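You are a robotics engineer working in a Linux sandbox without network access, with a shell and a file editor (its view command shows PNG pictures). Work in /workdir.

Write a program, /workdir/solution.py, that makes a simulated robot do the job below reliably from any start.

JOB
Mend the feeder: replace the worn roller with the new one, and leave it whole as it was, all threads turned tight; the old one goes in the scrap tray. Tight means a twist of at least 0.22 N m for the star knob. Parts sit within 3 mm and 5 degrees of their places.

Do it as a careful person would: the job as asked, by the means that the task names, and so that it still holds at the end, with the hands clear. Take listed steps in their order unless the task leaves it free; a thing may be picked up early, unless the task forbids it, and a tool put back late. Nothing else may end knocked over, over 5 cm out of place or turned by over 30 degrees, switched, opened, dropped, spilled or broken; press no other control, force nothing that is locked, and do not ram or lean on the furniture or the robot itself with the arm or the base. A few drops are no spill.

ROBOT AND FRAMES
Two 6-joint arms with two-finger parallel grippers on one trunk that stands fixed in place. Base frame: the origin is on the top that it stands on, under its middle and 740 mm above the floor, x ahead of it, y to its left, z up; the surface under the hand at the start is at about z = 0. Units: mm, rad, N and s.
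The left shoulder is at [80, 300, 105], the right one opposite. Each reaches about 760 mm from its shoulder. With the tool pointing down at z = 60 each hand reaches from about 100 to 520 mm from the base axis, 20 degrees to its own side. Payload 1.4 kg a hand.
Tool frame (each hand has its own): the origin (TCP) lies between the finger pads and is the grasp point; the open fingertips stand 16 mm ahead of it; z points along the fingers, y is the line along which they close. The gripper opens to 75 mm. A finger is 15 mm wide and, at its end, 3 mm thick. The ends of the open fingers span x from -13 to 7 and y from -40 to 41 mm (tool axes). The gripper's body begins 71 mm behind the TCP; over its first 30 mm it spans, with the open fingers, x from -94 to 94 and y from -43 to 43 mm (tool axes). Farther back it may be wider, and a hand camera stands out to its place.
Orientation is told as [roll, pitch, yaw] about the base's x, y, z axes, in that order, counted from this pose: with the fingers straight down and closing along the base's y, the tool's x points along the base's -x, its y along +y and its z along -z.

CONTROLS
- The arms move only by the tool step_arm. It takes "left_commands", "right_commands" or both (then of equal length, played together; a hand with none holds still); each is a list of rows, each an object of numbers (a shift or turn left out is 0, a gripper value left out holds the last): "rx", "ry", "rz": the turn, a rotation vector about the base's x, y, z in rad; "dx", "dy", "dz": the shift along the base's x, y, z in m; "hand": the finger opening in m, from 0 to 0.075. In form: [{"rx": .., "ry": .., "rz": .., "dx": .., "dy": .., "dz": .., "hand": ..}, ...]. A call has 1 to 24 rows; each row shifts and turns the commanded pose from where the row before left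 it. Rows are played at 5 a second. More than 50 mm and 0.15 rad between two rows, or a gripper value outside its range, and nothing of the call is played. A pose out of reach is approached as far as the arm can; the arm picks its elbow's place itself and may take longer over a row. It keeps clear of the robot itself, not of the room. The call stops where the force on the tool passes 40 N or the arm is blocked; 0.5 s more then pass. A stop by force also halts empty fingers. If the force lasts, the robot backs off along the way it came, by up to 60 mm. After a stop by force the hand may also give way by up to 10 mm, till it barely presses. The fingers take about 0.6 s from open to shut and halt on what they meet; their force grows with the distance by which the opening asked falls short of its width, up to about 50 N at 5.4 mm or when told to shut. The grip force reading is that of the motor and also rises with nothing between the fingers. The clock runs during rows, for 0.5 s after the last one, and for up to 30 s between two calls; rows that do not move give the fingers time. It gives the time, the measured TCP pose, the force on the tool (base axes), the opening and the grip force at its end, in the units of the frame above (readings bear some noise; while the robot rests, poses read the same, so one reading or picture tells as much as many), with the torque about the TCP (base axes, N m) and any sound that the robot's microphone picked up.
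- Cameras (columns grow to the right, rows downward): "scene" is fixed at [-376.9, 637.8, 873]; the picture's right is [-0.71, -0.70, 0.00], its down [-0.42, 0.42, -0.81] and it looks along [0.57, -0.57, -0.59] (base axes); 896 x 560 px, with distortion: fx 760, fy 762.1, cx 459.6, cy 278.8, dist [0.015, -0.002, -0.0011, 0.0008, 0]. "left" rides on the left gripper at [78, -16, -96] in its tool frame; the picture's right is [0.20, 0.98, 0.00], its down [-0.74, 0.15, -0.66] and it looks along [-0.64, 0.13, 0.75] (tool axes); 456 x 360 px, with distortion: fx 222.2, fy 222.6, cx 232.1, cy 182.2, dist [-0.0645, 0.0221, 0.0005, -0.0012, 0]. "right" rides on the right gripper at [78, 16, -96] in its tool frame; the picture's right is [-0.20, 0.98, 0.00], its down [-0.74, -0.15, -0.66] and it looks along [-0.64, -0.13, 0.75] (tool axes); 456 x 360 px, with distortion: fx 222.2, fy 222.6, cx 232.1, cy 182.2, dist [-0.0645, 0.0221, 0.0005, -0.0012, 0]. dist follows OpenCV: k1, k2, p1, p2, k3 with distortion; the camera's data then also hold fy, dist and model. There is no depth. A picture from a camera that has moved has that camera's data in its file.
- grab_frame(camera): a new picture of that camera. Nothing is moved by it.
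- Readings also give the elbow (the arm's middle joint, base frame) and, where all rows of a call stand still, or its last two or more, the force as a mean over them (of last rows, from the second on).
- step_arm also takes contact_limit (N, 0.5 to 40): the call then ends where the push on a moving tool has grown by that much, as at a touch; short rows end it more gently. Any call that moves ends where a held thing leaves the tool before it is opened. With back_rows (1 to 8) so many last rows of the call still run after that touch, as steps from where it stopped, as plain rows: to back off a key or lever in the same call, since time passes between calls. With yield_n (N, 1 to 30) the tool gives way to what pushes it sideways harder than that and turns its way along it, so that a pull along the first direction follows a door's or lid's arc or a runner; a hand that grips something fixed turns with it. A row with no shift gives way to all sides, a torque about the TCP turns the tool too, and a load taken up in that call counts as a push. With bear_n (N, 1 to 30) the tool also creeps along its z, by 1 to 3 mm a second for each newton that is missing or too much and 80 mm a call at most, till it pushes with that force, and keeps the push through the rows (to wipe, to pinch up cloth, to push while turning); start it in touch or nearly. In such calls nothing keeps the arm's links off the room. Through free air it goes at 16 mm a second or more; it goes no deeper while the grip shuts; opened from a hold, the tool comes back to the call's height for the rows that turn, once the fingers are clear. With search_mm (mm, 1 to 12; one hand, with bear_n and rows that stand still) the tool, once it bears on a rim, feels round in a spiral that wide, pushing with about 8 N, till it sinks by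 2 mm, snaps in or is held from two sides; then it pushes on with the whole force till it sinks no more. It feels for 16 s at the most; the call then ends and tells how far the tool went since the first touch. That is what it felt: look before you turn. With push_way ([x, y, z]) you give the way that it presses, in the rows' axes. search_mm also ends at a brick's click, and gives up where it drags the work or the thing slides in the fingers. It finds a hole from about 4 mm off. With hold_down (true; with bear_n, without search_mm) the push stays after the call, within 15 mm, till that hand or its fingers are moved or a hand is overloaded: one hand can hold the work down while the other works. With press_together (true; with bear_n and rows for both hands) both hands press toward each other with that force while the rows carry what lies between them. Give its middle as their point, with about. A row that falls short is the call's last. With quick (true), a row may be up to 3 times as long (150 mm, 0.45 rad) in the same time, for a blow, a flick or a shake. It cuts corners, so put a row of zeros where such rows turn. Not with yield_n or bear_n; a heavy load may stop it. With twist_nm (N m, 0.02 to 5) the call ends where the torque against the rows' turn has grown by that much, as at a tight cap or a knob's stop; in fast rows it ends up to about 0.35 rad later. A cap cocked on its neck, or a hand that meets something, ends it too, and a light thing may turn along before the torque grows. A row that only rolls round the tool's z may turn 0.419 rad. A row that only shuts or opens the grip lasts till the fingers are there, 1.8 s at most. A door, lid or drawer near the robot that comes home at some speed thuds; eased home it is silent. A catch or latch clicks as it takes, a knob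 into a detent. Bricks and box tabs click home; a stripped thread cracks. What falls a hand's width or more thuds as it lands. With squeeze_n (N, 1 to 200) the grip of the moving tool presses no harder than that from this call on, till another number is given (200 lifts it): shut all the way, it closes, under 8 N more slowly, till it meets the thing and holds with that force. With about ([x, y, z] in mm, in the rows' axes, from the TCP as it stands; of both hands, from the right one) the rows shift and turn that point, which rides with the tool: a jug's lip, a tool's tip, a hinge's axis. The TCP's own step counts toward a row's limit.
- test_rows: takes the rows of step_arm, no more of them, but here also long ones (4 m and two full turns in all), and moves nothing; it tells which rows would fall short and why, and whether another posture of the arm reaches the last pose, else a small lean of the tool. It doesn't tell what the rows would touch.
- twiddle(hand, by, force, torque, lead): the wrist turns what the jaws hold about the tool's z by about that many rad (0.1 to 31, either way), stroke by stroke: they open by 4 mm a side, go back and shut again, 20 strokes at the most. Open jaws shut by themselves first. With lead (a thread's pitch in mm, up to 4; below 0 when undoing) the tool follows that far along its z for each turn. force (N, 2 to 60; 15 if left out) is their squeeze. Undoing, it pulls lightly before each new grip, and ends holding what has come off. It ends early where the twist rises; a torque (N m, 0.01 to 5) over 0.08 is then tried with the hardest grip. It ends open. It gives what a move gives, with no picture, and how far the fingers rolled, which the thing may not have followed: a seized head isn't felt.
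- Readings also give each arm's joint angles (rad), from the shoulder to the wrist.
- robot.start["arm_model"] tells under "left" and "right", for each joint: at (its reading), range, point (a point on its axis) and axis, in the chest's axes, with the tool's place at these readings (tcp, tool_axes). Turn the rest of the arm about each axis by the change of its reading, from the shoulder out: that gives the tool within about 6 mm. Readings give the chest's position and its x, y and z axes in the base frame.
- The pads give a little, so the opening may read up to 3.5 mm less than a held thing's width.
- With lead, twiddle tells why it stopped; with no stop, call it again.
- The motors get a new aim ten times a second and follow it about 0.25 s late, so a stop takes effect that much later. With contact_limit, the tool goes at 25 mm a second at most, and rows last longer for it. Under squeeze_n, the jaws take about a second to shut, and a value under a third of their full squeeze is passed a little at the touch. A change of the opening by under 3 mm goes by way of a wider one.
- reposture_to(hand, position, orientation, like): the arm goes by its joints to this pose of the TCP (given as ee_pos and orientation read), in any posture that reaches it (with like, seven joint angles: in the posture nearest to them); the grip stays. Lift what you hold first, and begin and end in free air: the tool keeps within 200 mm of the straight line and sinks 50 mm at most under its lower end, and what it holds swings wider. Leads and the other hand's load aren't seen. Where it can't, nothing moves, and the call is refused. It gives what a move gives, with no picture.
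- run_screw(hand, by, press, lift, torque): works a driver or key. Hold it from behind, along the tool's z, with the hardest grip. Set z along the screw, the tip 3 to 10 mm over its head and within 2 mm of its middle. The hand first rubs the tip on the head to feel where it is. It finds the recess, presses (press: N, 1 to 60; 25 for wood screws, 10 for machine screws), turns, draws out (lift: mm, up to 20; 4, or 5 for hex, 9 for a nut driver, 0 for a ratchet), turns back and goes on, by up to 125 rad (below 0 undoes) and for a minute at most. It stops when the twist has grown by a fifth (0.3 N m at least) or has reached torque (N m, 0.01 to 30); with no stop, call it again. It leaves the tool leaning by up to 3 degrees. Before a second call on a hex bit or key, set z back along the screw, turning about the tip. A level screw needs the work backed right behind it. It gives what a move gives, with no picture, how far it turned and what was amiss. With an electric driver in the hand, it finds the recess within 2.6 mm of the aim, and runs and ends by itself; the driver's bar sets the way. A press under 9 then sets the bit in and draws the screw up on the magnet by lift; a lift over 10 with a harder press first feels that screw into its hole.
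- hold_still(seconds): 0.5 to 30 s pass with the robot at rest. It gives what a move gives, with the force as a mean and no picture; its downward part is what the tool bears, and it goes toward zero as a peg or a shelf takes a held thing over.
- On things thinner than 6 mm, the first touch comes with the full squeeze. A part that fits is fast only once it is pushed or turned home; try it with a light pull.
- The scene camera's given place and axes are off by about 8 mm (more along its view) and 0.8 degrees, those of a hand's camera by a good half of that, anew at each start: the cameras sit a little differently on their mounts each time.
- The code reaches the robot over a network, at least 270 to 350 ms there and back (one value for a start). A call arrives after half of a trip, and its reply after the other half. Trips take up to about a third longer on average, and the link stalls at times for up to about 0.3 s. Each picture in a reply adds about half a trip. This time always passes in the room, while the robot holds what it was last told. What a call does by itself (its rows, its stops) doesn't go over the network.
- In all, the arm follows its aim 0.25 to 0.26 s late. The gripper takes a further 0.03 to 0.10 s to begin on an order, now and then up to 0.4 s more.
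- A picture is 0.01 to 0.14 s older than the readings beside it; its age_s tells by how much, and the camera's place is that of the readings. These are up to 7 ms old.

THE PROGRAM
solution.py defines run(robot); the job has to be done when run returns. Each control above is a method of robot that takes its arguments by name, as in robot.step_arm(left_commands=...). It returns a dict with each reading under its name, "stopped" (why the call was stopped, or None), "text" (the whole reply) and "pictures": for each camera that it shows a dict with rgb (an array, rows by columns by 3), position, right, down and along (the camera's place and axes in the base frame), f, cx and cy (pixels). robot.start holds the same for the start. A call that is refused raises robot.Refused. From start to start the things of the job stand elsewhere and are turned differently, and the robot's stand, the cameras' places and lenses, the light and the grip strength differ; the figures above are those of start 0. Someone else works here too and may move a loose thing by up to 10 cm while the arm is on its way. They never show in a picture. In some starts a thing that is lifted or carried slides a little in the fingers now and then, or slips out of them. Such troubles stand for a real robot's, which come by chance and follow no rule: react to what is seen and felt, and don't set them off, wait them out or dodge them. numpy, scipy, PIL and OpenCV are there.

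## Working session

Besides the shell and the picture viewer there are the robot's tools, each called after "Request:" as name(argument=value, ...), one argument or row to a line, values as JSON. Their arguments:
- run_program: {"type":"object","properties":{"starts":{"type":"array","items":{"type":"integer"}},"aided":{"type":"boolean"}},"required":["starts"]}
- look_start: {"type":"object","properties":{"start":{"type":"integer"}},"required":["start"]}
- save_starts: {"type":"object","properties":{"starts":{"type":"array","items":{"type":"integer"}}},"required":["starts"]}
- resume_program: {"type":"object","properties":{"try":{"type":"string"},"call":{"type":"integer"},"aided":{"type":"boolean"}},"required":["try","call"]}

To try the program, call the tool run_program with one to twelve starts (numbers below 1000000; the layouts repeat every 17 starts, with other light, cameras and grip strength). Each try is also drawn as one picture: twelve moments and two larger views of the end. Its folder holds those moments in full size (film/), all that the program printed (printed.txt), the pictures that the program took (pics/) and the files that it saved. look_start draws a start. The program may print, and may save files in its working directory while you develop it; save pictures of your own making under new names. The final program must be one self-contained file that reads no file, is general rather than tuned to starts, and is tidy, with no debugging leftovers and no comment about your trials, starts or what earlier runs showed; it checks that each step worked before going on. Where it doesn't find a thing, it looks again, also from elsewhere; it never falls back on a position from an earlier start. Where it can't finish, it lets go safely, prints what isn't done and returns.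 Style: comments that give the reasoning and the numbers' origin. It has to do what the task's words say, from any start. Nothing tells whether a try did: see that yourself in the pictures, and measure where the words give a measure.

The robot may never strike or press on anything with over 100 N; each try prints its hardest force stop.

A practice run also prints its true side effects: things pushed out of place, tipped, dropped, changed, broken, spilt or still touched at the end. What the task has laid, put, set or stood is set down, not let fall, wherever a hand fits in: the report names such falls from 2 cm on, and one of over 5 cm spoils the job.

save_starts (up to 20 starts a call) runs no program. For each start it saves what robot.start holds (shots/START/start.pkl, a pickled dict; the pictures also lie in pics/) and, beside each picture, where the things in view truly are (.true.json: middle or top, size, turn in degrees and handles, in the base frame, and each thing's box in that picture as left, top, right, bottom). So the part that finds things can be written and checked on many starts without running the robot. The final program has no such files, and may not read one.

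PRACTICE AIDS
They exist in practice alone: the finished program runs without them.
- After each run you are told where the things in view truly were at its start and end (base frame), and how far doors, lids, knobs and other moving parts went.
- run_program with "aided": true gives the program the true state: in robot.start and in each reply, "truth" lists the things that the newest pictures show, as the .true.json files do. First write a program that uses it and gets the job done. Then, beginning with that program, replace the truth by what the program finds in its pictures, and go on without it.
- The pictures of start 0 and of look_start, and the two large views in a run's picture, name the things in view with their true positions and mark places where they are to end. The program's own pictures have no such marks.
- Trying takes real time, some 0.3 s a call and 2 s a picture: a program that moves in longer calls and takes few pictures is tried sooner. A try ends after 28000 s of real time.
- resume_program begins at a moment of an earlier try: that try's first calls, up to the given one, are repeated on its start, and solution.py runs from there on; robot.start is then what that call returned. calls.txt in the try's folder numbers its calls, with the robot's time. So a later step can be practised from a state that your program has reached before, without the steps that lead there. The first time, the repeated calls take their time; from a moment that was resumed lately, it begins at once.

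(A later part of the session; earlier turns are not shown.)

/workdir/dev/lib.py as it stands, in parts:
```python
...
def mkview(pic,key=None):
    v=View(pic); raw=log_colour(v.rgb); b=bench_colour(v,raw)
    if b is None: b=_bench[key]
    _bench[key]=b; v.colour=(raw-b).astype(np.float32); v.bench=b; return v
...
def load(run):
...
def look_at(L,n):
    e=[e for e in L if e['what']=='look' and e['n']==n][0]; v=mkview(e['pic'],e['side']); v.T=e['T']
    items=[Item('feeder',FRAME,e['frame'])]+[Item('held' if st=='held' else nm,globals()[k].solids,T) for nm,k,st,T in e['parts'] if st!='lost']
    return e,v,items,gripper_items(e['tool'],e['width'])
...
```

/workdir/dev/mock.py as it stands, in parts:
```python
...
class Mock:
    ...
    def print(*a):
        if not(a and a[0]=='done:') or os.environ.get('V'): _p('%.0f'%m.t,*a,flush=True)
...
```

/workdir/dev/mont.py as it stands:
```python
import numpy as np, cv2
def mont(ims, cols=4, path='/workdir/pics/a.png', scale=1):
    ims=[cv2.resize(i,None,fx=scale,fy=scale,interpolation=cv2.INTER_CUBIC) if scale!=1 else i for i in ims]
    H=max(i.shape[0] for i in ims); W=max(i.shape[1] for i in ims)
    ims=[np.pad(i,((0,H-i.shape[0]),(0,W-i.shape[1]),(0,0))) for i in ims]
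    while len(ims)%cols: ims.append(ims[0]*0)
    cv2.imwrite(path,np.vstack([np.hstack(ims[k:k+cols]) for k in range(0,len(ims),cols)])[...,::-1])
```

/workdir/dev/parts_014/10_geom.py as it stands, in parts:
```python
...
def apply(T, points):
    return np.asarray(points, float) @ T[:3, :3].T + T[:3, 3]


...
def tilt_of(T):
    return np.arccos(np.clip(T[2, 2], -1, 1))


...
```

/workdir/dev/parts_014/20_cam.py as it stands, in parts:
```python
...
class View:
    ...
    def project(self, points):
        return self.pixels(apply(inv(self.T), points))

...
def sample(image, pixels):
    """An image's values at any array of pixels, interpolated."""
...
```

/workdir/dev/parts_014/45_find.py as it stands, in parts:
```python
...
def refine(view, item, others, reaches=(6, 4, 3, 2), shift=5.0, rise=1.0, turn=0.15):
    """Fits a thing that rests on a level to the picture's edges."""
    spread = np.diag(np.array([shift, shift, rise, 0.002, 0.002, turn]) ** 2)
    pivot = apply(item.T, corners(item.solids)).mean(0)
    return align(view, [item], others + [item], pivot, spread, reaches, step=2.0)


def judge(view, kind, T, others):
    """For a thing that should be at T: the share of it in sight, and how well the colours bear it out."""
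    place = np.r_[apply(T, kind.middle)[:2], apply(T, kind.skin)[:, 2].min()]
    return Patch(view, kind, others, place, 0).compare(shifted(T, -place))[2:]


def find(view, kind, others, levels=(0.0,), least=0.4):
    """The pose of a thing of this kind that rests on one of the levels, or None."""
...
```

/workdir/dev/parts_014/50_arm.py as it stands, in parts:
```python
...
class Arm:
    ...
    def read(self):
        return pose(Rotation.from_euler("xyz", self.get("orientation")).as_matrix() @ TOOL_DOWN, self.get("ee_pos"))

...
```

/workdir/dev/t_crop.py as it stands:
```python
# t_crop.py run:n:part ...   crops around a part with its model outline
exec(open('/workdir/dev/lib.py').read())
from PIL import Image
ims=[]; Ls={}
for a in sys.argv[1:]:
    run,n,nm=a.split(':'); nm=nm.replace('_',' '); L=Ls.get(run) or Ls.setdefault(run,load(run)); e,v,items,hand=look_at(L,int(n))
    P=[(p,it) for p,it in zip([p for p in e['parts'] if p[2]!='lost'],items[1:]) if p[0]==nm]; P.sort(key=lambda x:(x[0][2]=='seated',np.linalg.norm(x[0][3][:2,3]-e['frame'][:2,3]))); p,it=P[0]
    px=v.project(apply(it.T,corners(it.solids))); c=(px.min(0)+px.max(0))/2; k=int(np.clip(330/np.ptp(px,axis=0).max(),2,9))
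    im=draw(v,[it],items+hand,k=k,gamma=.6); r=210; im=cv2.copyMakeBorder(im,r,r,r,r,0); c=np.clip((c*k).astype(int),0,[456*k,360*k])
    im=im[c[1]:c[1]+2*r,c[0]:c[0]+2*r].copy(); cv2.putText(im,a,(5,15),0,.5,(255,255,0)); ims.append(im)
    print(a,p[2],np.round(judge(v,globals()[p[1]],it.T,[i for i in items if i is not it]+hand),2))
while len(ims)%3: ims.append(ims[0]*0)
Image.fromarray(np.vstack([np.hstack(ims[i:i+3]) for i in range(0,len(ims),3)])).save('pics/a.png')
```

```bash
cd /workdir; python3 dev/t_crop.py 014_start19:164:collar 014_start19:166:collar 014_start21:159:collar 014_start22:215:right_knob 014_start22:217:right_knob 014_start21:161:collar; python3 - <<'EOF'
exec(open('/workdir/dev/lib.py').read())
L=load('014_start22')
for e in L:
    if e['what']=='look' and e['n'] in (215,217): print([(p[3][:3,3],np.degrees(tilt_of(p[3]))) for p in e['parts'] if p[0]=='right knob'], e['frame'][:3,3])
e,v,items,hand=look_at(L,217)
k=[i for i in items if i.name=='right knob'][0]; o=[i for i in items if i is not k]+hand
f=refine(v,k,o,(10,7,5,3,2,2)); print(f.share,f.count,k.T[:3,3],judge(v,KNOB,k.T,o))
T=find(v,KNOB,o); print(T,judge(v,KNOB,T,o))
px=v.project(apply(k.T,[[0,0,26],[8,0,26],[0,8,26],[-25,0,0],[25,0,0],[0,25,0],[0,-25,0],[30,0,0]])); print(sample(v.colour,px))
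EOF
```

```text
014_start19:164:collar held [0.53 0.39]
014_start19:166:collar held [0.83 0.81]
014_start21:159:collar held [0.29 0.49]
014_start22:215:right_knob loose [1.   0.52]
014_start22:217:right_knob loose [0.99 0.33]
014_start21:161:collar held [0.81 0.85]
[(array([272.85, -59.63,  -1.08]), np.float64(0.005037816253598137))] [371.76  49.5    0.  ]
[(array([272.75, -59.82,  -1.29]), np.float64(0.0073803090425986545))] [371.76  49.5    0.  ]
0.5119047619047619 43 [273.18 -59.56  -1.38] (np.float64(0.9909297052154195), np.float32(0.32022494))
[[  0.     0.44  -0.9  107.1 ]
 [ -1.     0.    -0.   191.8 ]
 [  0.     0.9    0.44   9.37]
 [  0.     0.     0.     1.  ]] (np.float64(0.28321487151448876), np.float32(0.76266617))
[[-1.94 -0.12  0.23]
 [-2.04 -0.11  0.22]
 [-2.   -0.11  0.19]
 [-0.58  0.    0.01]
 [-1.93 -0.13  0.22]
 [-1.36  0.03 -0.04]
 [-1.69  0.05 -0.1 ]
 [-2.   -0.12  0.16]]
```

View /workdir/pics/a.png

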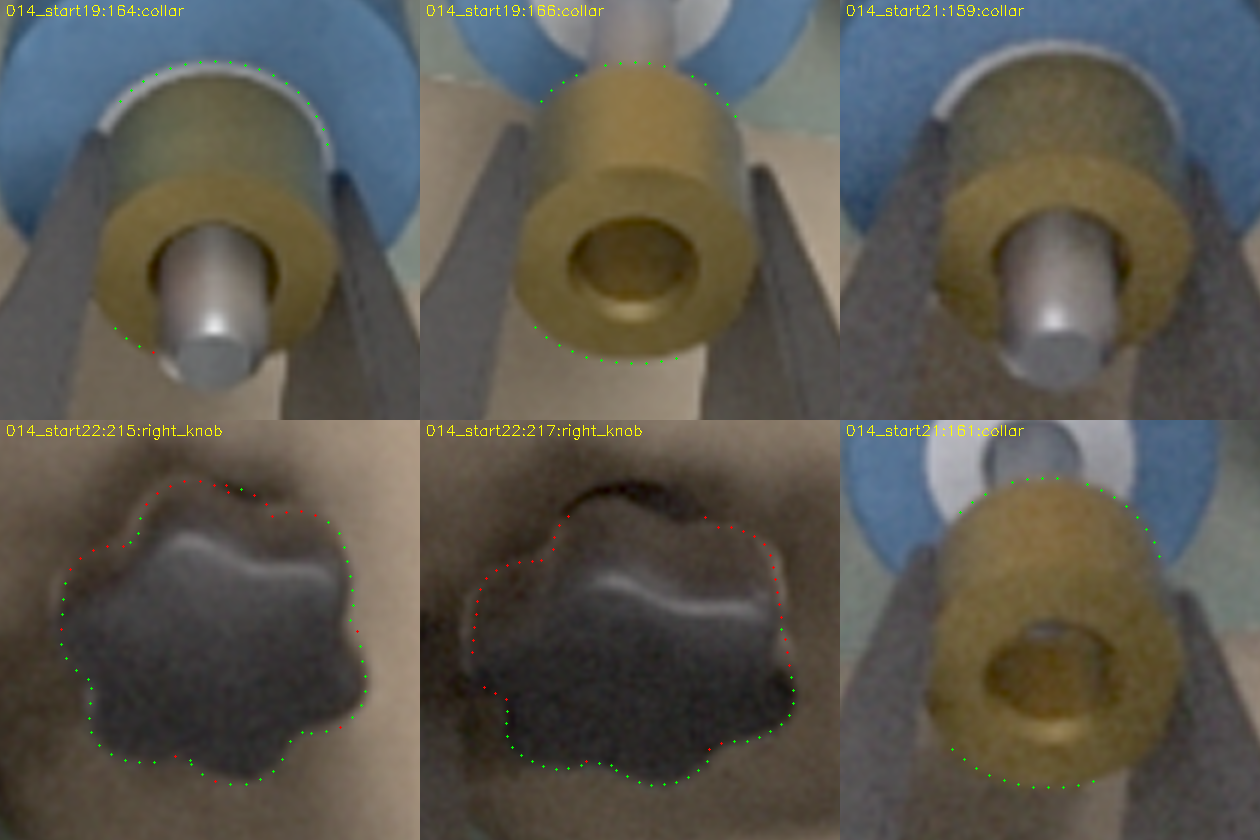

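```bash
cd /workdir; grep -h "RESULT" /tmp/mk/*.txt | grep -v "('OK'" | cut -c1-200; grep -l "('OK'" /tmp/mk/*.txt | wc -l; grep "COLL\|giving\|Error\|FALL" /tmp/mk/*.txt | cut -c9-170 | head -50; cat > /tmp/a.py <<'EOF'
exec(open('/workdir/dev/lib.py').read())
from PIL import Image
ims=[]
for s in (5,14,15,1):
    st=pickle.load(open(f'shots/{s}/start.pkl','rb')); v=mkview(st['pictures']['scene'])
    X,Y=np.meshgrid(np.arange(300,-200,-1.6),np.arange(500,-500,-1.6),indexing='ij'); g=np.dstack([X,Y,X*0]); im=sample(v.rgb,v.project(g)); im=(255*(im/255.)**.7).astype('uint8')
    for x in range(-100,300,100):
        for y in range(-400,500,100): cv2.circle(im,(int((500-y)/1.6),int((300-x)/1.6)),2,(255,0,0) if (x,y)!=(0,0) else (0,255,0),-1)
    ims.append(im)
Image.fromarray(np.vstack([np.hstack(ims[:2]),np.hstack(ims[2:])])).save('pics/a.png')
EOF
python3 /tmp/a.py
```

```text
RESULT ['1', '1', 'msd'] (('FAIL', ['worn']), [np.float64(0.43), np.float64(0.43)]) sim 711 calls 295 pics 75 cpu 33 (mock 16)
RESULT ['10', '1', 'msd'] (('FAIL', ['collar1', 'bar', 'knob0', 'knob1']), [0.0, 0.0]) sim 1427 calls 842 pics 250 cpu 106 (mock 27)
RESULT ['11', '1', 'msd'] (('FAIL', ['collar1', 'bar', 'knob0', 'knob1']), [0.0, 0.0]) sim 1232 calls 796 pics 246 cpu 65 (mock 23)
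RESULT ['12', '1', 'msd'] (('FAIL', ['knob1']), [np.float64(0.43), 0.0]) sim 520 calls 238 pics 68 cpu 28 (mock 16)
RESULT ['15', '1', 'msd'] (('FAIL', ['knob1']), [np.float64(0.43), 0.0]) sim 501 calls 228 pics 64 cpu 24 (mock 13)
RESULT ['4', '1', 'msd'] (('FAIL', ['collar1', 'bar', 'knob0', 'knob1', 'bar turned']), [0.0, 0.0]) sim 337 calls 145 pics 41 cpu 16 (mock 9)
RESULT ['6', '1', 'msd'] (('FAIL', ['new', 'collar1', 'bar', 'knob0', 'knob1']), [0.0, 0.0]) sim 715 calls 360 pics 118 cpu 74 (mock 31)
RESULT ['7', '1', 'msd'] (('FAIL', ['bar', 'knob0', 'knob1']), [0.0, 0.0]) sim 389 calls 177 pics 53 cpu 25 (mock 14)
RESULT ['9', '1', 'msd'] (('FAIL', ['bar', 'knob0', 'knob1', 'bar turned']), [0.0, 0.0]) sim 440 calls 216 pics 61 cpu 20 (mock 12)
42
m4_12.txt:1    MOCK t=1 COLLISION hand leaflet 5.9 [401.37 291.27 132.69]
m4_3.txt:119    MOCK t=119 COLLISION hand bar 2.9 [266.93 497.17  23.31]
m4_3.txt:400    MOCK t=400 COLLISION hand leaflet 7.2 [310.77  88.95  25.96]
m4_9.txt:214    MOCK t=214 COLLISION hand bar 2.8 [315.91 101.07  23.17]
msd_10.txt:1422 giving up, as no grip on the collar suits where it has to go; not done: put on the collar, put on the bar, put on the right knob, put on the left 
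msd_11.txt:1228 giving up, as no grip on the collar suits where it has to go; not done: put on the collar, put on the bar, put on the right knob, put on the left 
msd_12.txt:1    MOCK t=1 COLLISION hand leaflet 4.6 [395.16 301.07 141.46]
msd_12.txt:518 giving up, as no hand can get hold of the left knob; not done: put on the left knob
msd_15.txt:498 giving up, as no hand can get hold of the left knob; not done: put on the left knob
msd_3.txt:117    MOCK t=117 COLLISION hand bar 3.0 [268.2  496.96  23.27]
msd_4.txt:331 giving up, as no hand can get hold of the collar; not done: put on the collar, put on the bar, put on the right knob, put on the left knob
msd_6.txt:412    MOCK t=412 COLLISION new frame 2.3 [370.12 249.56  86.31]
msd_6.txt:698 giving up, as the new roller does not go onto its seat; not done: put on the new roller, put on the collar, put on the bar, put on the right knob, p
msd_7.txt:383 giving up, as no hand can get hold of the bar; not done: put on the bar, put on the right knob, put on the left knob
msd_9.txt:390    MOCK t=390 COLLISION hand bar 6.3 [153.77 675.37  18.67]
msd_9.txt:437 giving up, as the fingers closed to 0 mm on the bar; not done: put on the bar, put on the right knob, put on the left knob
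p4_15.txt:1    MOCK t=1 COLLISION hand knob1 2.3 [397.63 296.6  135.68]
p4_9.txt:1    MOCK t=1 COLLISION hand leaflet 16.7 [396.94 293.04 128.9 ]
```

View /workdir/pics/a.png

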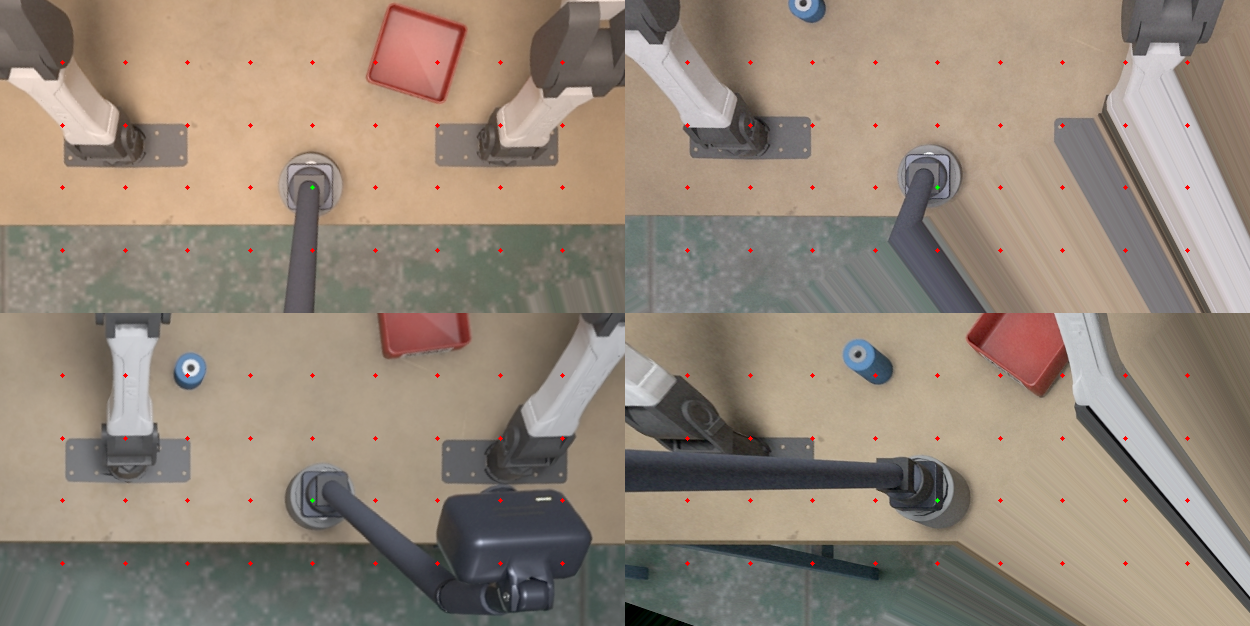

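```bash
cd /workdir; ls; ls dev dev/parts; wc -l dev/parts/*; ls runs | tail -20
```

```text
dev
pics
runs
shots
solution.py
start0
dev:
Ts.pkl
Ts2.pkl
__pycache__
ed.py
fits.pkl
lib.py
many.sh
many2.sh
mock.py
mont.py
parts
parts_013
parts_014
replay.py
spy.py
t_b.py
t_ba.py
t_ba2.py
t_col.py
t_crop.py
t_err.py
t_err2.py
t_find.py
t_fing.py
t_fit.py
t_held.py
t_lay.py
t_m2.py
t_model.py
t_mount.py
t_play.py
t_play2.py
t_reach.py
t_reach2.py
t_rect.py
t_refit.py
t_show.py
t_tray.py
t_tri.py
t_truth.py
t_v1.py
t_z.py
wrap.py
xlib.py
xlib2.py
xlib3.py

dev/parts:
10_geom.py
20_cam.py
30_model.py
40_fit.py
45_find.py
50_arm.py
60_bench.py
70_scout.py
80_handle.py
85_knob.py
90_job.py
  132 dev/parts/10_geom.py
  100 dev/parts/20_cam.py
  162 dev/parts/30_model.py
  228 dev/parts/40_fit.py
  109 dev/parts/45_find.py
  243 dev/parts/50_arm.py
  153 dev/parts/60_bench.py
  210 dev/parts/70_scout.py
  268 dev/parts/80_handle.py
  192 dev/parts/85_knob.py
  146 dev/parts/90_job.py
 1943 total
004_start16
004_start5
004_start7
004_start8
005_start9
006_start9
007_start9
008_start9
009_start9
010_start9
011_start9
012_start9
013_start0
013_start1
013_start3
013_start6
014_start19
014_start21
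014_start22
014_start24
```

```bash
cd /workdir/dev/parts; cat 10_geom.py 20_cam.py 30_model.py
```

```text
from itertools import combinations

import numpy as np
import cv2
from scipy.spatial import ConvexHull
from scipy.spatial.transform import Rotation

# ---------------------------------------------------------------- poses (4x4, mm and rad)

UP = np.array([0.0, 0.0, 1.0])
TOOL_DOWN = np.diag([-1.0, 1.0, -1.0])      # the tool's axes at orientation [0, 0, 0]


def rot(vector):
    return cv2.Rodrigues(np.asarray(vector, float))[0]


def rotvec(matrix):
    return Rotation.from_matrix(matrix).as_rotvec()


def pose(axes=None, place=(0, 0, 0)):
    T = np.eye(4)
    if axes is not None:
        T[:3, :3] = axes
    T[:3, 3] = place
    return T


def inv(T):
    return pose(T[:3, :3].T, -T[:3, :3].T @ T[:3, 3])


def apply(T, points):
    return np.asarray(points, float) @ T[:3, :3].T + T[:3, 3]


def shifted(T, by):
    return pose(T[:3, :3], T[:3, 3] + by)


def unit(v):
    v = np.asarray(v, float)
    return v / np.maximum(np.linalg.norm(v, axis=-1, keepdims=True), 1e-12)


def wrap(angle, period=2 * np.pi):
    return (angle + period / 2) % period - period / 2


def tool_pose(place, yaw=0.0, lean=0.0):
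    """Fingers down, turned by yaw, then leaned about their closing line (over 0: tips away from the camera)."""
    return pose(rot(yaw * UP) @ rot([0, -lean, 0]) @ TOOL_DOWN, place)


def yaw_of(T):
    """A tool's or a part's turn about the vertical, told by its y axis: the line that the grip closes along."""
    return np.arctan2(-T[0, 1], T[1, 1])


def upright(place, yaw=0.0):
    return pose(rot(yaw * UP), place)


def tilt_of(T):
    return np.arccos(np.clip(T[2, 2], -1, 1))


def gap(A, B):
    """Shift and turn, both in base axes, that lead from pose A to pose B."""
    return B[:3, 3] - A[:3, 3], rotvec(B[:3, :3] @ A[:3, :3].T)


# ---------------------------------------------------------------- kinematics

class Chain:
    """One arm's joints as robot.start["arm_model"] tells them, moved into the base frame."""

    def __init__(self, model, chest):
        used = [i for i, axis in enumerate(model["axis"]) if np.linalg.norm(axis) > 0.5]
        self.used = used
        self.rest = np.array(model["at"])[used]
        self.range = np.array(model["range"])[used]
        self.points = np.array(model["point"])[used] + chest
        self.axes = unit(np.array(model["axis"])[used])
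        u, _, vt = np.linalg.svd(np.array(model["tool_axes"]).T)
        self.tool = pose(u @ vt, np.array(model["tcp"]) + chest)

    def forward(self, q):
        """The tool's pose, and each joint's point and axis."""
        R, t = np.eye(3), np.zeros(3)
        points, axes = np.empty((6, 3)), np.empty((6, 3))
        for i in range(6):
            points[i], axes[i] = R @ self.points[i] + t, R @ self.axes[i]
            step = rot(self.axes[i] * (q[i] - self.rest[i]))
            t = t + R @ (self.points[i] - step @ self.points[i])
            R = R @ step
        return pose(R, t) @ self.tool, points, axes

    @staticmethod
    def jacobian(T, points, axes):
        return np.vstack([np.cross(axes, T[:3, 3] - points).T, axes.T])

    def first_guess(self, T):
        q = self.rest.copy()
        offset = T[:3, 3] - self.points[0]
        heading = np.arctan2(offset[1], offset[0])
        rest = self.tool[:3, 3] - self.points[0]
        q[0] += (heading - np.arctan2(rest[1], rest[0])) * self.axes[0, 2]
        q[5] += wrap(yaw_of(T) - heading) * np.sign(self.axes[5, 2])
        return q

    def solve(self, T, near=None):
        """Joint angles for a tool pose in the elbow-up posture, ranges not minded; None if too far."""
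        q = self.first_guess(T) if near is None else near
        weight = np.array([1, 1, 1, 200, 200, 200.0])
        for _ in range(25):
            now, points, axes = self.forward(q)
            miss = np.concatenate(gap(now, T)) * weight
            if np.linalg.norm(miss) < 0.05:
                return q
            J = self.jacobian(now, points, axes) * weight[:, None]
            step = np.linalg.solve(J.T @ J + 4 * np.eye(6), J.T @ miss)
            q = q + step / max(1.0, np.abs(step).max() / 0.4)
        return None

    def room(self, q):
        """The least way (rad) that any joint has left; below 0 if out of reach."""
        return -1.0 if q is None else float(min((q - self.range[:, 0]).min(), (self.range[:, 1] - q).min()))

    def rates(self, q):
        return self.jacobian(*self.forward(q))

# ---------------------------------------------------------------- pictures

class View:
    """One picture with its lens and its place T (columns: right, down, along)."""

    def __init__(self, picture):
        self.rgb = np.ascontiguousarray(picture["rgb"])
        self.height, self.width = self.rgb.shape[:2]
        self.K = np.array([[picture["f"], 0, picture["cx"]],
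                           [0, picture.get("fy", picture["f"]), picture["cy"]], [0, 0, 1.0]])
        self.dist = np.array(picture.get("dist", np.zeros(5)), float)
        u, _, vt = np.linalg.svd(np.array([picture["right"], picture["down"], picture["along"]], float).T)
        self.given = pose(u @ vt, picture["position"])
        self.T = self.given

    def pixels(self, local):
        """Pixels of points that are given in the camera's own axes."""
        depth = np.maximum(local[..., 2], 1e-3)
        x, y = np.clip(local[..., 0] / depth, -3, 3), np.clip(local[..., 1] / depth, -3, 3)
        k1, k2, p1, p2, k3 = self.dist
        r2 = x * x + y * y
        radial = 1 + r2 * (k1 + r2 * (k2 + r2 * k3))
        u = x * radial + 2 * p1 * x * y + p2 * (r2 + 2 * x * x)
        v = y * radial + p1 * (r2 + 2 * y * y) + 2 * p2 * x * y
        return np.stack([u * self.K[0, 0] + self.K[0, 2], v * self.K[1, 1] + self.K[1, 2]], -1)

    def project(self, points):
        return self.pixels(apply(inv(self.T), points))

    def rays(self, pixels):
        """Directions through pixels, in the camera's own axes, with a depth of 1."""
        flat = cv2.undistortPoints(np.asarray(pixels, float).reshape(-1, 1, 2), self.K, self.dist)[:, 0]
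        return np.column_stack([flat, np.ones(len(flat))])

    def on_level(self, pixels, z):
        """Where the rays through pixels meet the level plane at height z."""
        rays = self.rays(pixels) @ self.T[:3, :3].T
        reach = (z - self.T[2, 3]) / np.minimum(rays[:, 2], -1e-3)
        return self.T[:3, 3] + rays * reach[:, None]

    def inside(self, pixels, border=1.0):
        u, v = pixels[..., 0], pixels[..., 1]
        return (u >= border) & (v >= border) & (u <= self.width - 1 - border) & (v <= self.height - 1 - border)


def sample(image, pixels):
    """An image's values at any array of pixels, interpolated."""
    flat = pixels.reshape(1, -1, 2).astype(np.float32)
    parts = [cv2.remap(image, flat[:, i:i + 30000], None, cv2.INTER_LINEAR, borderMode=cv2.BORDER_REPLICATE)[0]
             for i in range(0, flat.shape[1], 30000)]
    if not parts:
        return np.zeros(pixels.shape[:-1] + image.shape[2:], image.dtype)
    return np.concatenate(parts).reshape(pixels.shape[:-1] + image.shape[2:])


# Each material in log colour, counted from the bench top in the same picture, which cancels the
# light and the camera's cast: least and most brightness, log(R/G), log(B/G), and their spread.
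MATERIALS = {
    "bench": (-1.1, 0.5, 0.00, 0.00, 0.030, 0.040),
    "green": (-1.3, 0.3, -0.26, 0.11, 0.055, 0.050),
    "blue": (-1.7, 0.3, -0.55, 0.52, 0.130, 0.130),
    "red": (-1.6, 0.4, 0.68, 0.14, 0.240, 0.075),
    "black": (-2.6, -0.65, -0.14, 0.21, 0.070, 0.080),
    "alu": (-0.6, 0.9, -0.13, 0.19, 0.060, 0.070),
    "steel": (-1.0, 0.4, -0.15, 0.17, 0.060, 0.070),
    "white": (-0.4, 0.9, -0.16, 0.21, 0.040, 0.050),
    "worn": (-1.5, 0.1, 0.08, -0.34, 0.070, 0.130),
    "brass": (-1.5, 0.4, 0.13, -0.50, 0.090, 0.200),
}


def log_colour(rgb):
    logs = np.log(cv2.GaussianBlur(rgb.astype(np.float32), (0, 0), 0.7) + 8)   # 8 tames the grain in the dark
    return np.dstack([logs.mean(2), logs[..., 0] - logs[..., 1], logs[..., 2] - logs[..., 1]])


def bench_colour(view, raw):
    """The commonest orange among the pixels that look at the bench within the arms' reach."""
    grid = np.mgrid[2:view.width:4, 2:view.height:4].reshape(2, -1).T
    spot = view.on_level(grid, 0)
    colour = raw[grid[:, 1], grid[:, 0]]
    colour = colour[(np.abs(spot[:, 0] - 270) < 250) & (np.abs(spot[:, 1]) < 600) & (colour[:, 0] > 3.8)
                    & (colour[:, 2] < -0.03) & (colour[:, 1] < 0.45)]
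    warmth = colour[:, 1] - colour[:, 2]
    if len(colour) < 300 or np.percentile(warmth, 85) < 0.15:
        return None
    middle = np.median(colour[warmth > np.percentile(warmth, 85) - 0.08], 0)
    for width in (0.08, 0.05, 0.04):
        near = np.linalg.norm(colour[:, 1:] - middle[1:], axis=1) < width
        if near.any():
            middle = np.median(colour[near], 0)
    return middle


def likeness(colour, material):
    """From 0 to 1: how well colours suit a material."""
    low, high, a, b, spread_a, spread_b = MATERIALS[material]
    off = np.maximum(np.maximum(low - colour[..., 0], colour[..., 0] - high), 0) / 0.15
    return np.exp(-0.5 * (off ** 2 + ((colour[..., 1] - a) / spread_a) ** 2 + ((colour[..., 2] - b) / spread_b) ** 2))

# ---------------------------------------------------------------- shapes

class Solid:
    """A convex body of one material; the parts are unions of these."""

    def __init__(self, points, material):
        hull = ConvexHull(points)
        self.points = np.asarray(points, float)[hull.vertices]
        self.planes = hull.equations[np.unique(np.round(hull.equations, 3), axis=0, return_index=True)[1]]
        self.middle = (self.points.min(0) + self.points.max(0)) / 2
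        self.radius = np.linalg.norm(self.points - self.middle, axis=1).max()
        self.material = material

    def hit(self, origin, rays):
        """How far each unit ray goes till it enters the body; inf if it misses."""
        result = np.full(len(rays), np.inf)
        to = self.middle - origin
        near = np.flatnonzero(to @ to - (rays @ to) ** 2 < self.radius ** 2)
        if len(near):
            rate = rays[near] @ self.planes[:, :3].T
            rate[np.abs(rate) < 1e-9] = 1e-9
            t = -(self.planes[:, :3] @ origin + self.planes[:, 3]) / rate
            enter = np.where(rate < 0, t, -np.inf).max(1)
            leave = np.where(rate > 0, t, np.inf).min(1)
            result[near] = np.where((enter <= leave) & (enter > 0), enter, np.inf)
        return result


def turned(profile, material, at=(0, 0), sides=32, phase=0.0):
    """A body of revolution about an upright axis, from its (radius, height) pairs."""
    angles = phase + np.arange(sides) * 2 * np.pi / sides
    return Solid([[at[0] + r * np.cos(a), at[1] + r * np.sin(a), z] for r, z in profile for a in angles], material)


def rod(radius, low, high, material, at=(0, 0), bevel=0.0, sides=32):
    profile = [(radius, low + bevel), (radius, high - bevel)]
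    if bevel:
        profile += [(radius - bevel, low), (radius - bevel, high)]
    return turned(profile, material, at, sides)


def block(low, high, material, bevel=0.0):
    low, high = np.array(low, float), np.array(high, float)
    points = []
    for corner in np.ndindex(2, 2, 2):
        inward = bevel * (1 - 2 * np.array(corner))
        for axis in range(3):
            points.append(np.where(corner, high, low) + inward * (np.arange(3) != axis))
    return Solid(points, material)


def corners(solids):
    return np.vstack([solid.points for solid in solids])


def skin(solids, step=9.0):
    """Points all over the solids: their corners and, on those with few corners, lines between them."""
    lines = [np.linspace(a, b, int(np.linalg.norm(b - a) / step) + 2) for solid in solids if len(solid.points) <= 8
             for a, b in combinations(solid.points, 2)]
    return np.unique(np.round(np.vstack(lines + [corners(solids)]) * 2) / 2, axis=0)


class Item:
    """A thing's solids and its pose."""

    def __init__(self, name, solids, T):
        self.name, self.solids, self.T = name, solids, T


class Kind:
    """A sort of part. It is gripped along its y, grip_height over its underside, and looks the same
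    after a turn by period. rests are the tilts (rad, about its x) at which it can lie on a level."""

    def __init__(self, solids, period, rests=(0.0,), grip_height=None):
        self.solids, self.period, self.grip_height = solids, period, grip_height
        self.material, self.skin = solids[0].material, skin(solids)
        self.size = np.ptp(self.skin, axis=0)
        self.middle = np.array([0, 0, self.size[2] / 2])
        self.rests = []
        for tilt in rests:
            T = pose(rot([tilt, 0, 0]))
            self.rests.append(shifted(T, -np.r_[apply(T, self.middle)[:2], apply(T, self.skin)[:, 2].min()]))

    def lying(self, step):
        """Its poses at rest around the origin, turned in steps of about this size."""
        for rest in self.rests:
            period = self.period if abs(rest[2, 2]) > 0.99 else 2 * np.pi
            for yaw in np.linspace(-period / 2, period / 2, max(int(period / step), 1), endpoint=False):
                yield upright((0, 0, 0), yaw if period > step else 0.0) @ rest


# The feeder's own frame: origin on the bench under the middle shaft, y along the bar, the label
# toward -x. All sizes (mm) are measured on the parts from close pictures.
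SHAFTS, STUDS = (-60.0, 0.0, 60.0), (-115.0, 115.0)
ROLLER_SEAT, COLLAR_SEAT, BAR_SEAT, KNOB_SEAT = 22.0, 64.0, 83.0, 97.0
SHAFT_TOP, STUD_TOP = 95.0, 107.5

FRAME = [block([-49.8, -144.4, 0], [49.8, 144.4, 16.3], "green", 2.7),
         block([-47.2, -50, 16], [-32.9, 50, 16.5], "white")]
FRAME += [turned([(6.2, 16), (6.2, 20.7)], "black", (x, y), 6) for x in (-35.9, 35.9) for y in (-134, 134)]
FRAME += [rod(9.8, 16, BAR_SEAT, "steel", (0, y)) for y in STUDS]
FRAME += [rod(4, BAR_SEAT, STUD_TOP, "steel", (0, y), 0.7, 16) for y in STUDS]
FRAME += [rod(5, 16, SHAFT_TOP, "steel", (0, y), 1.3, 16) for y in SHAFTS]

# The loose parts have their origin in the middle of their underside. A grip height leaves the finger
# tips, 6 mm below it, clear of what the part stands on. A knob on its side leans on its hub, at 64 degrees.
HUB = [rod(13, 0.0, 0.3, "white"), rod(13, 41.9, 42.2, "white"), rod(6, -0.1, 0.3, "black"), rod(6, 42, 42.3, "black")]
HOLES = [rod(5.5 if x in SHAFTS else 4.8, -0.05, 14.05, "black", (x, 0), sides=20) for x in SHAFTS + STUDS]
LOBES = [rod(6.5, 13, 26, "black", (12.5 * np.cos(a), 12.5 * np.sin(a)), 1.5, 16) for a in np.arange(6) * np.pi / 3]
ROUND = 1e-3
ROLLER = Kind([rod(23.9, 0.1, 42.1, "blue", bevel=1.75)] + HUB, ROUND, (0, np.pi / 2), 27)
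WORN = Kind([turned([(r, 21.1 + end * z) for r, z in ((21.8, 0), (23.9, 14), (23.9, 19.2), (22.2, 21))], "worn")
             for end in (1, -1)] + HUB, ROUND, (0, np.pi / 2), 27)
COLLAR = Kind([rod(12, 0, 18, "brass")], ROUND, (0, np.pi / 2), 10)
BAR = Kind([block([-135, -16, 0], [135, 16, 14], "alu")] + HOLES, np.pi, (0,), 9)
KNOB = Kind([rod(10, 0, 13, "black"), rod(15, 13, 26, "black", bevel=1.5, sides=18)] + LOBES,
            np.pi / 3, (0, np.pi, np.radians(64)), 14)
TRAY_FLOOR = 4.0
TRAY = Kind([block([-65, -65, 0], [65, 65, TRAY_FLOOR], "red")]
            + [block([-65, a, 0], [65, a + 4, 35], "red") for a in (-65, 61)]
            + [block([a, -65, 0], [a + 4, 65, 35], "red") for a in (-65, 61)], np.pi / 2)

# Where each part sits in the feeder's frame, and the whole feeder as one body to search for.
ROLLER_SEATS = [upright([0, y, ROLLER_SEAT]) for y in SHAFTS]
COLLAR_SEATS = [upright([0, y, COLLAR_SEAT]) for y in SHAFTS]
BAR_SEATS = [upright([0, 0, BAR_SEAT], np.pi / 2)]
KNOB_SEATS = [upright([0, y, KNOB_SEAT], np.pi / 2) for y in STUDS]
FEEDER = Kind(FRAME + [Solid(apply(seat, solid.points), solid.material) for kind, seats in (
    (ROLLER, ROLLER_SEATS), (COLLAR, COLLAR_SEATS), (BAR, BAR_SEATS), (KNOB, KNOB_SEATS))
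    for seat in seats for solid in kind.solids[:2]], np.pi)

# The left hand's fingers as its camera sees them, measured at several openings: from the root along
# the outer edge to the tip and back along the inner edge, y counted from the pad's face. The right
# hand is its mirror image.
FINGER_LINES = {
    -1: np.array([[7.2, -24.6, -56.9], [6.9, -6.4, -12.7], [6.3, -1.9, 15.0], [5.0, 0.7, 15.5],
                  [-8.7, 0.8, 12.3], [-59.1, -2.3, -41.6]]),
    1: np.array([[7.5, 22.4, -52.7], [7.1, 6.2, -12.4], [6.7, 1.7, 14.4], [4.3, 0.1, 16.5],
                 [-6.8, -0.4, 15.2], [-59.2, 3.0, -41.5]]),
}
# One finger and the gripper's body, a little too large, for what they hide.
FINGER = {side: [Solid(np.array([[8, -1, 17], [8, 4, 17], [-10, -1, 17], [-10, 4, 17], [8, -1, -13], [8, 8, -13],
                                 [-37, 0, -13]]) * [1, side, 1], "black"),
                 Solid(np.array([[8, -1, -13], [8, 8, -13], [-37, 0, -13], [8, 27, -57], [8, 27, -75], [8, 0, -75],
                                 [-78, 1, -57], [-78, 27, -57]]) * [1, side, 1], "black")] for side in (-1, 1)}
PALM = [block([-90, -66, -95], [14, 66, -65], "black")]


def gripper_items(T, width):
    return [Item("hand", PALM, T)] + [Item("hand", FINGER[s], T @ pose(None, [0, s * width / 2, 0])) for s in (-1, 1)]


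GRIP_POINT = np.array([0.0, 0.0, 10.0])      # in the tool frame, 6 mm short of the finger tips
FINGER_SKIN = {side: skin(FINGER[side]) for side in (-1, 1)}
# The body as the robot's data give it, and the fingers' rail, which hangs 22 mm lower on the far side.
BODY_SKIN = np.hstack([np.mgrid[-94:94:19j, -43:43:9j, -101:-71:2j].reshape(3, -1),
                       np.mgrid[-96:-68:5j, -46:46:13j, -49:-49:1j].reshape(3, -1)]).T


def gripper_skin(width):
    return np.vstack([BODY_SKIN] + [FINGER_SKIN[s] + [0, s * width / 2, 0] for s in (-1, 1)])
```

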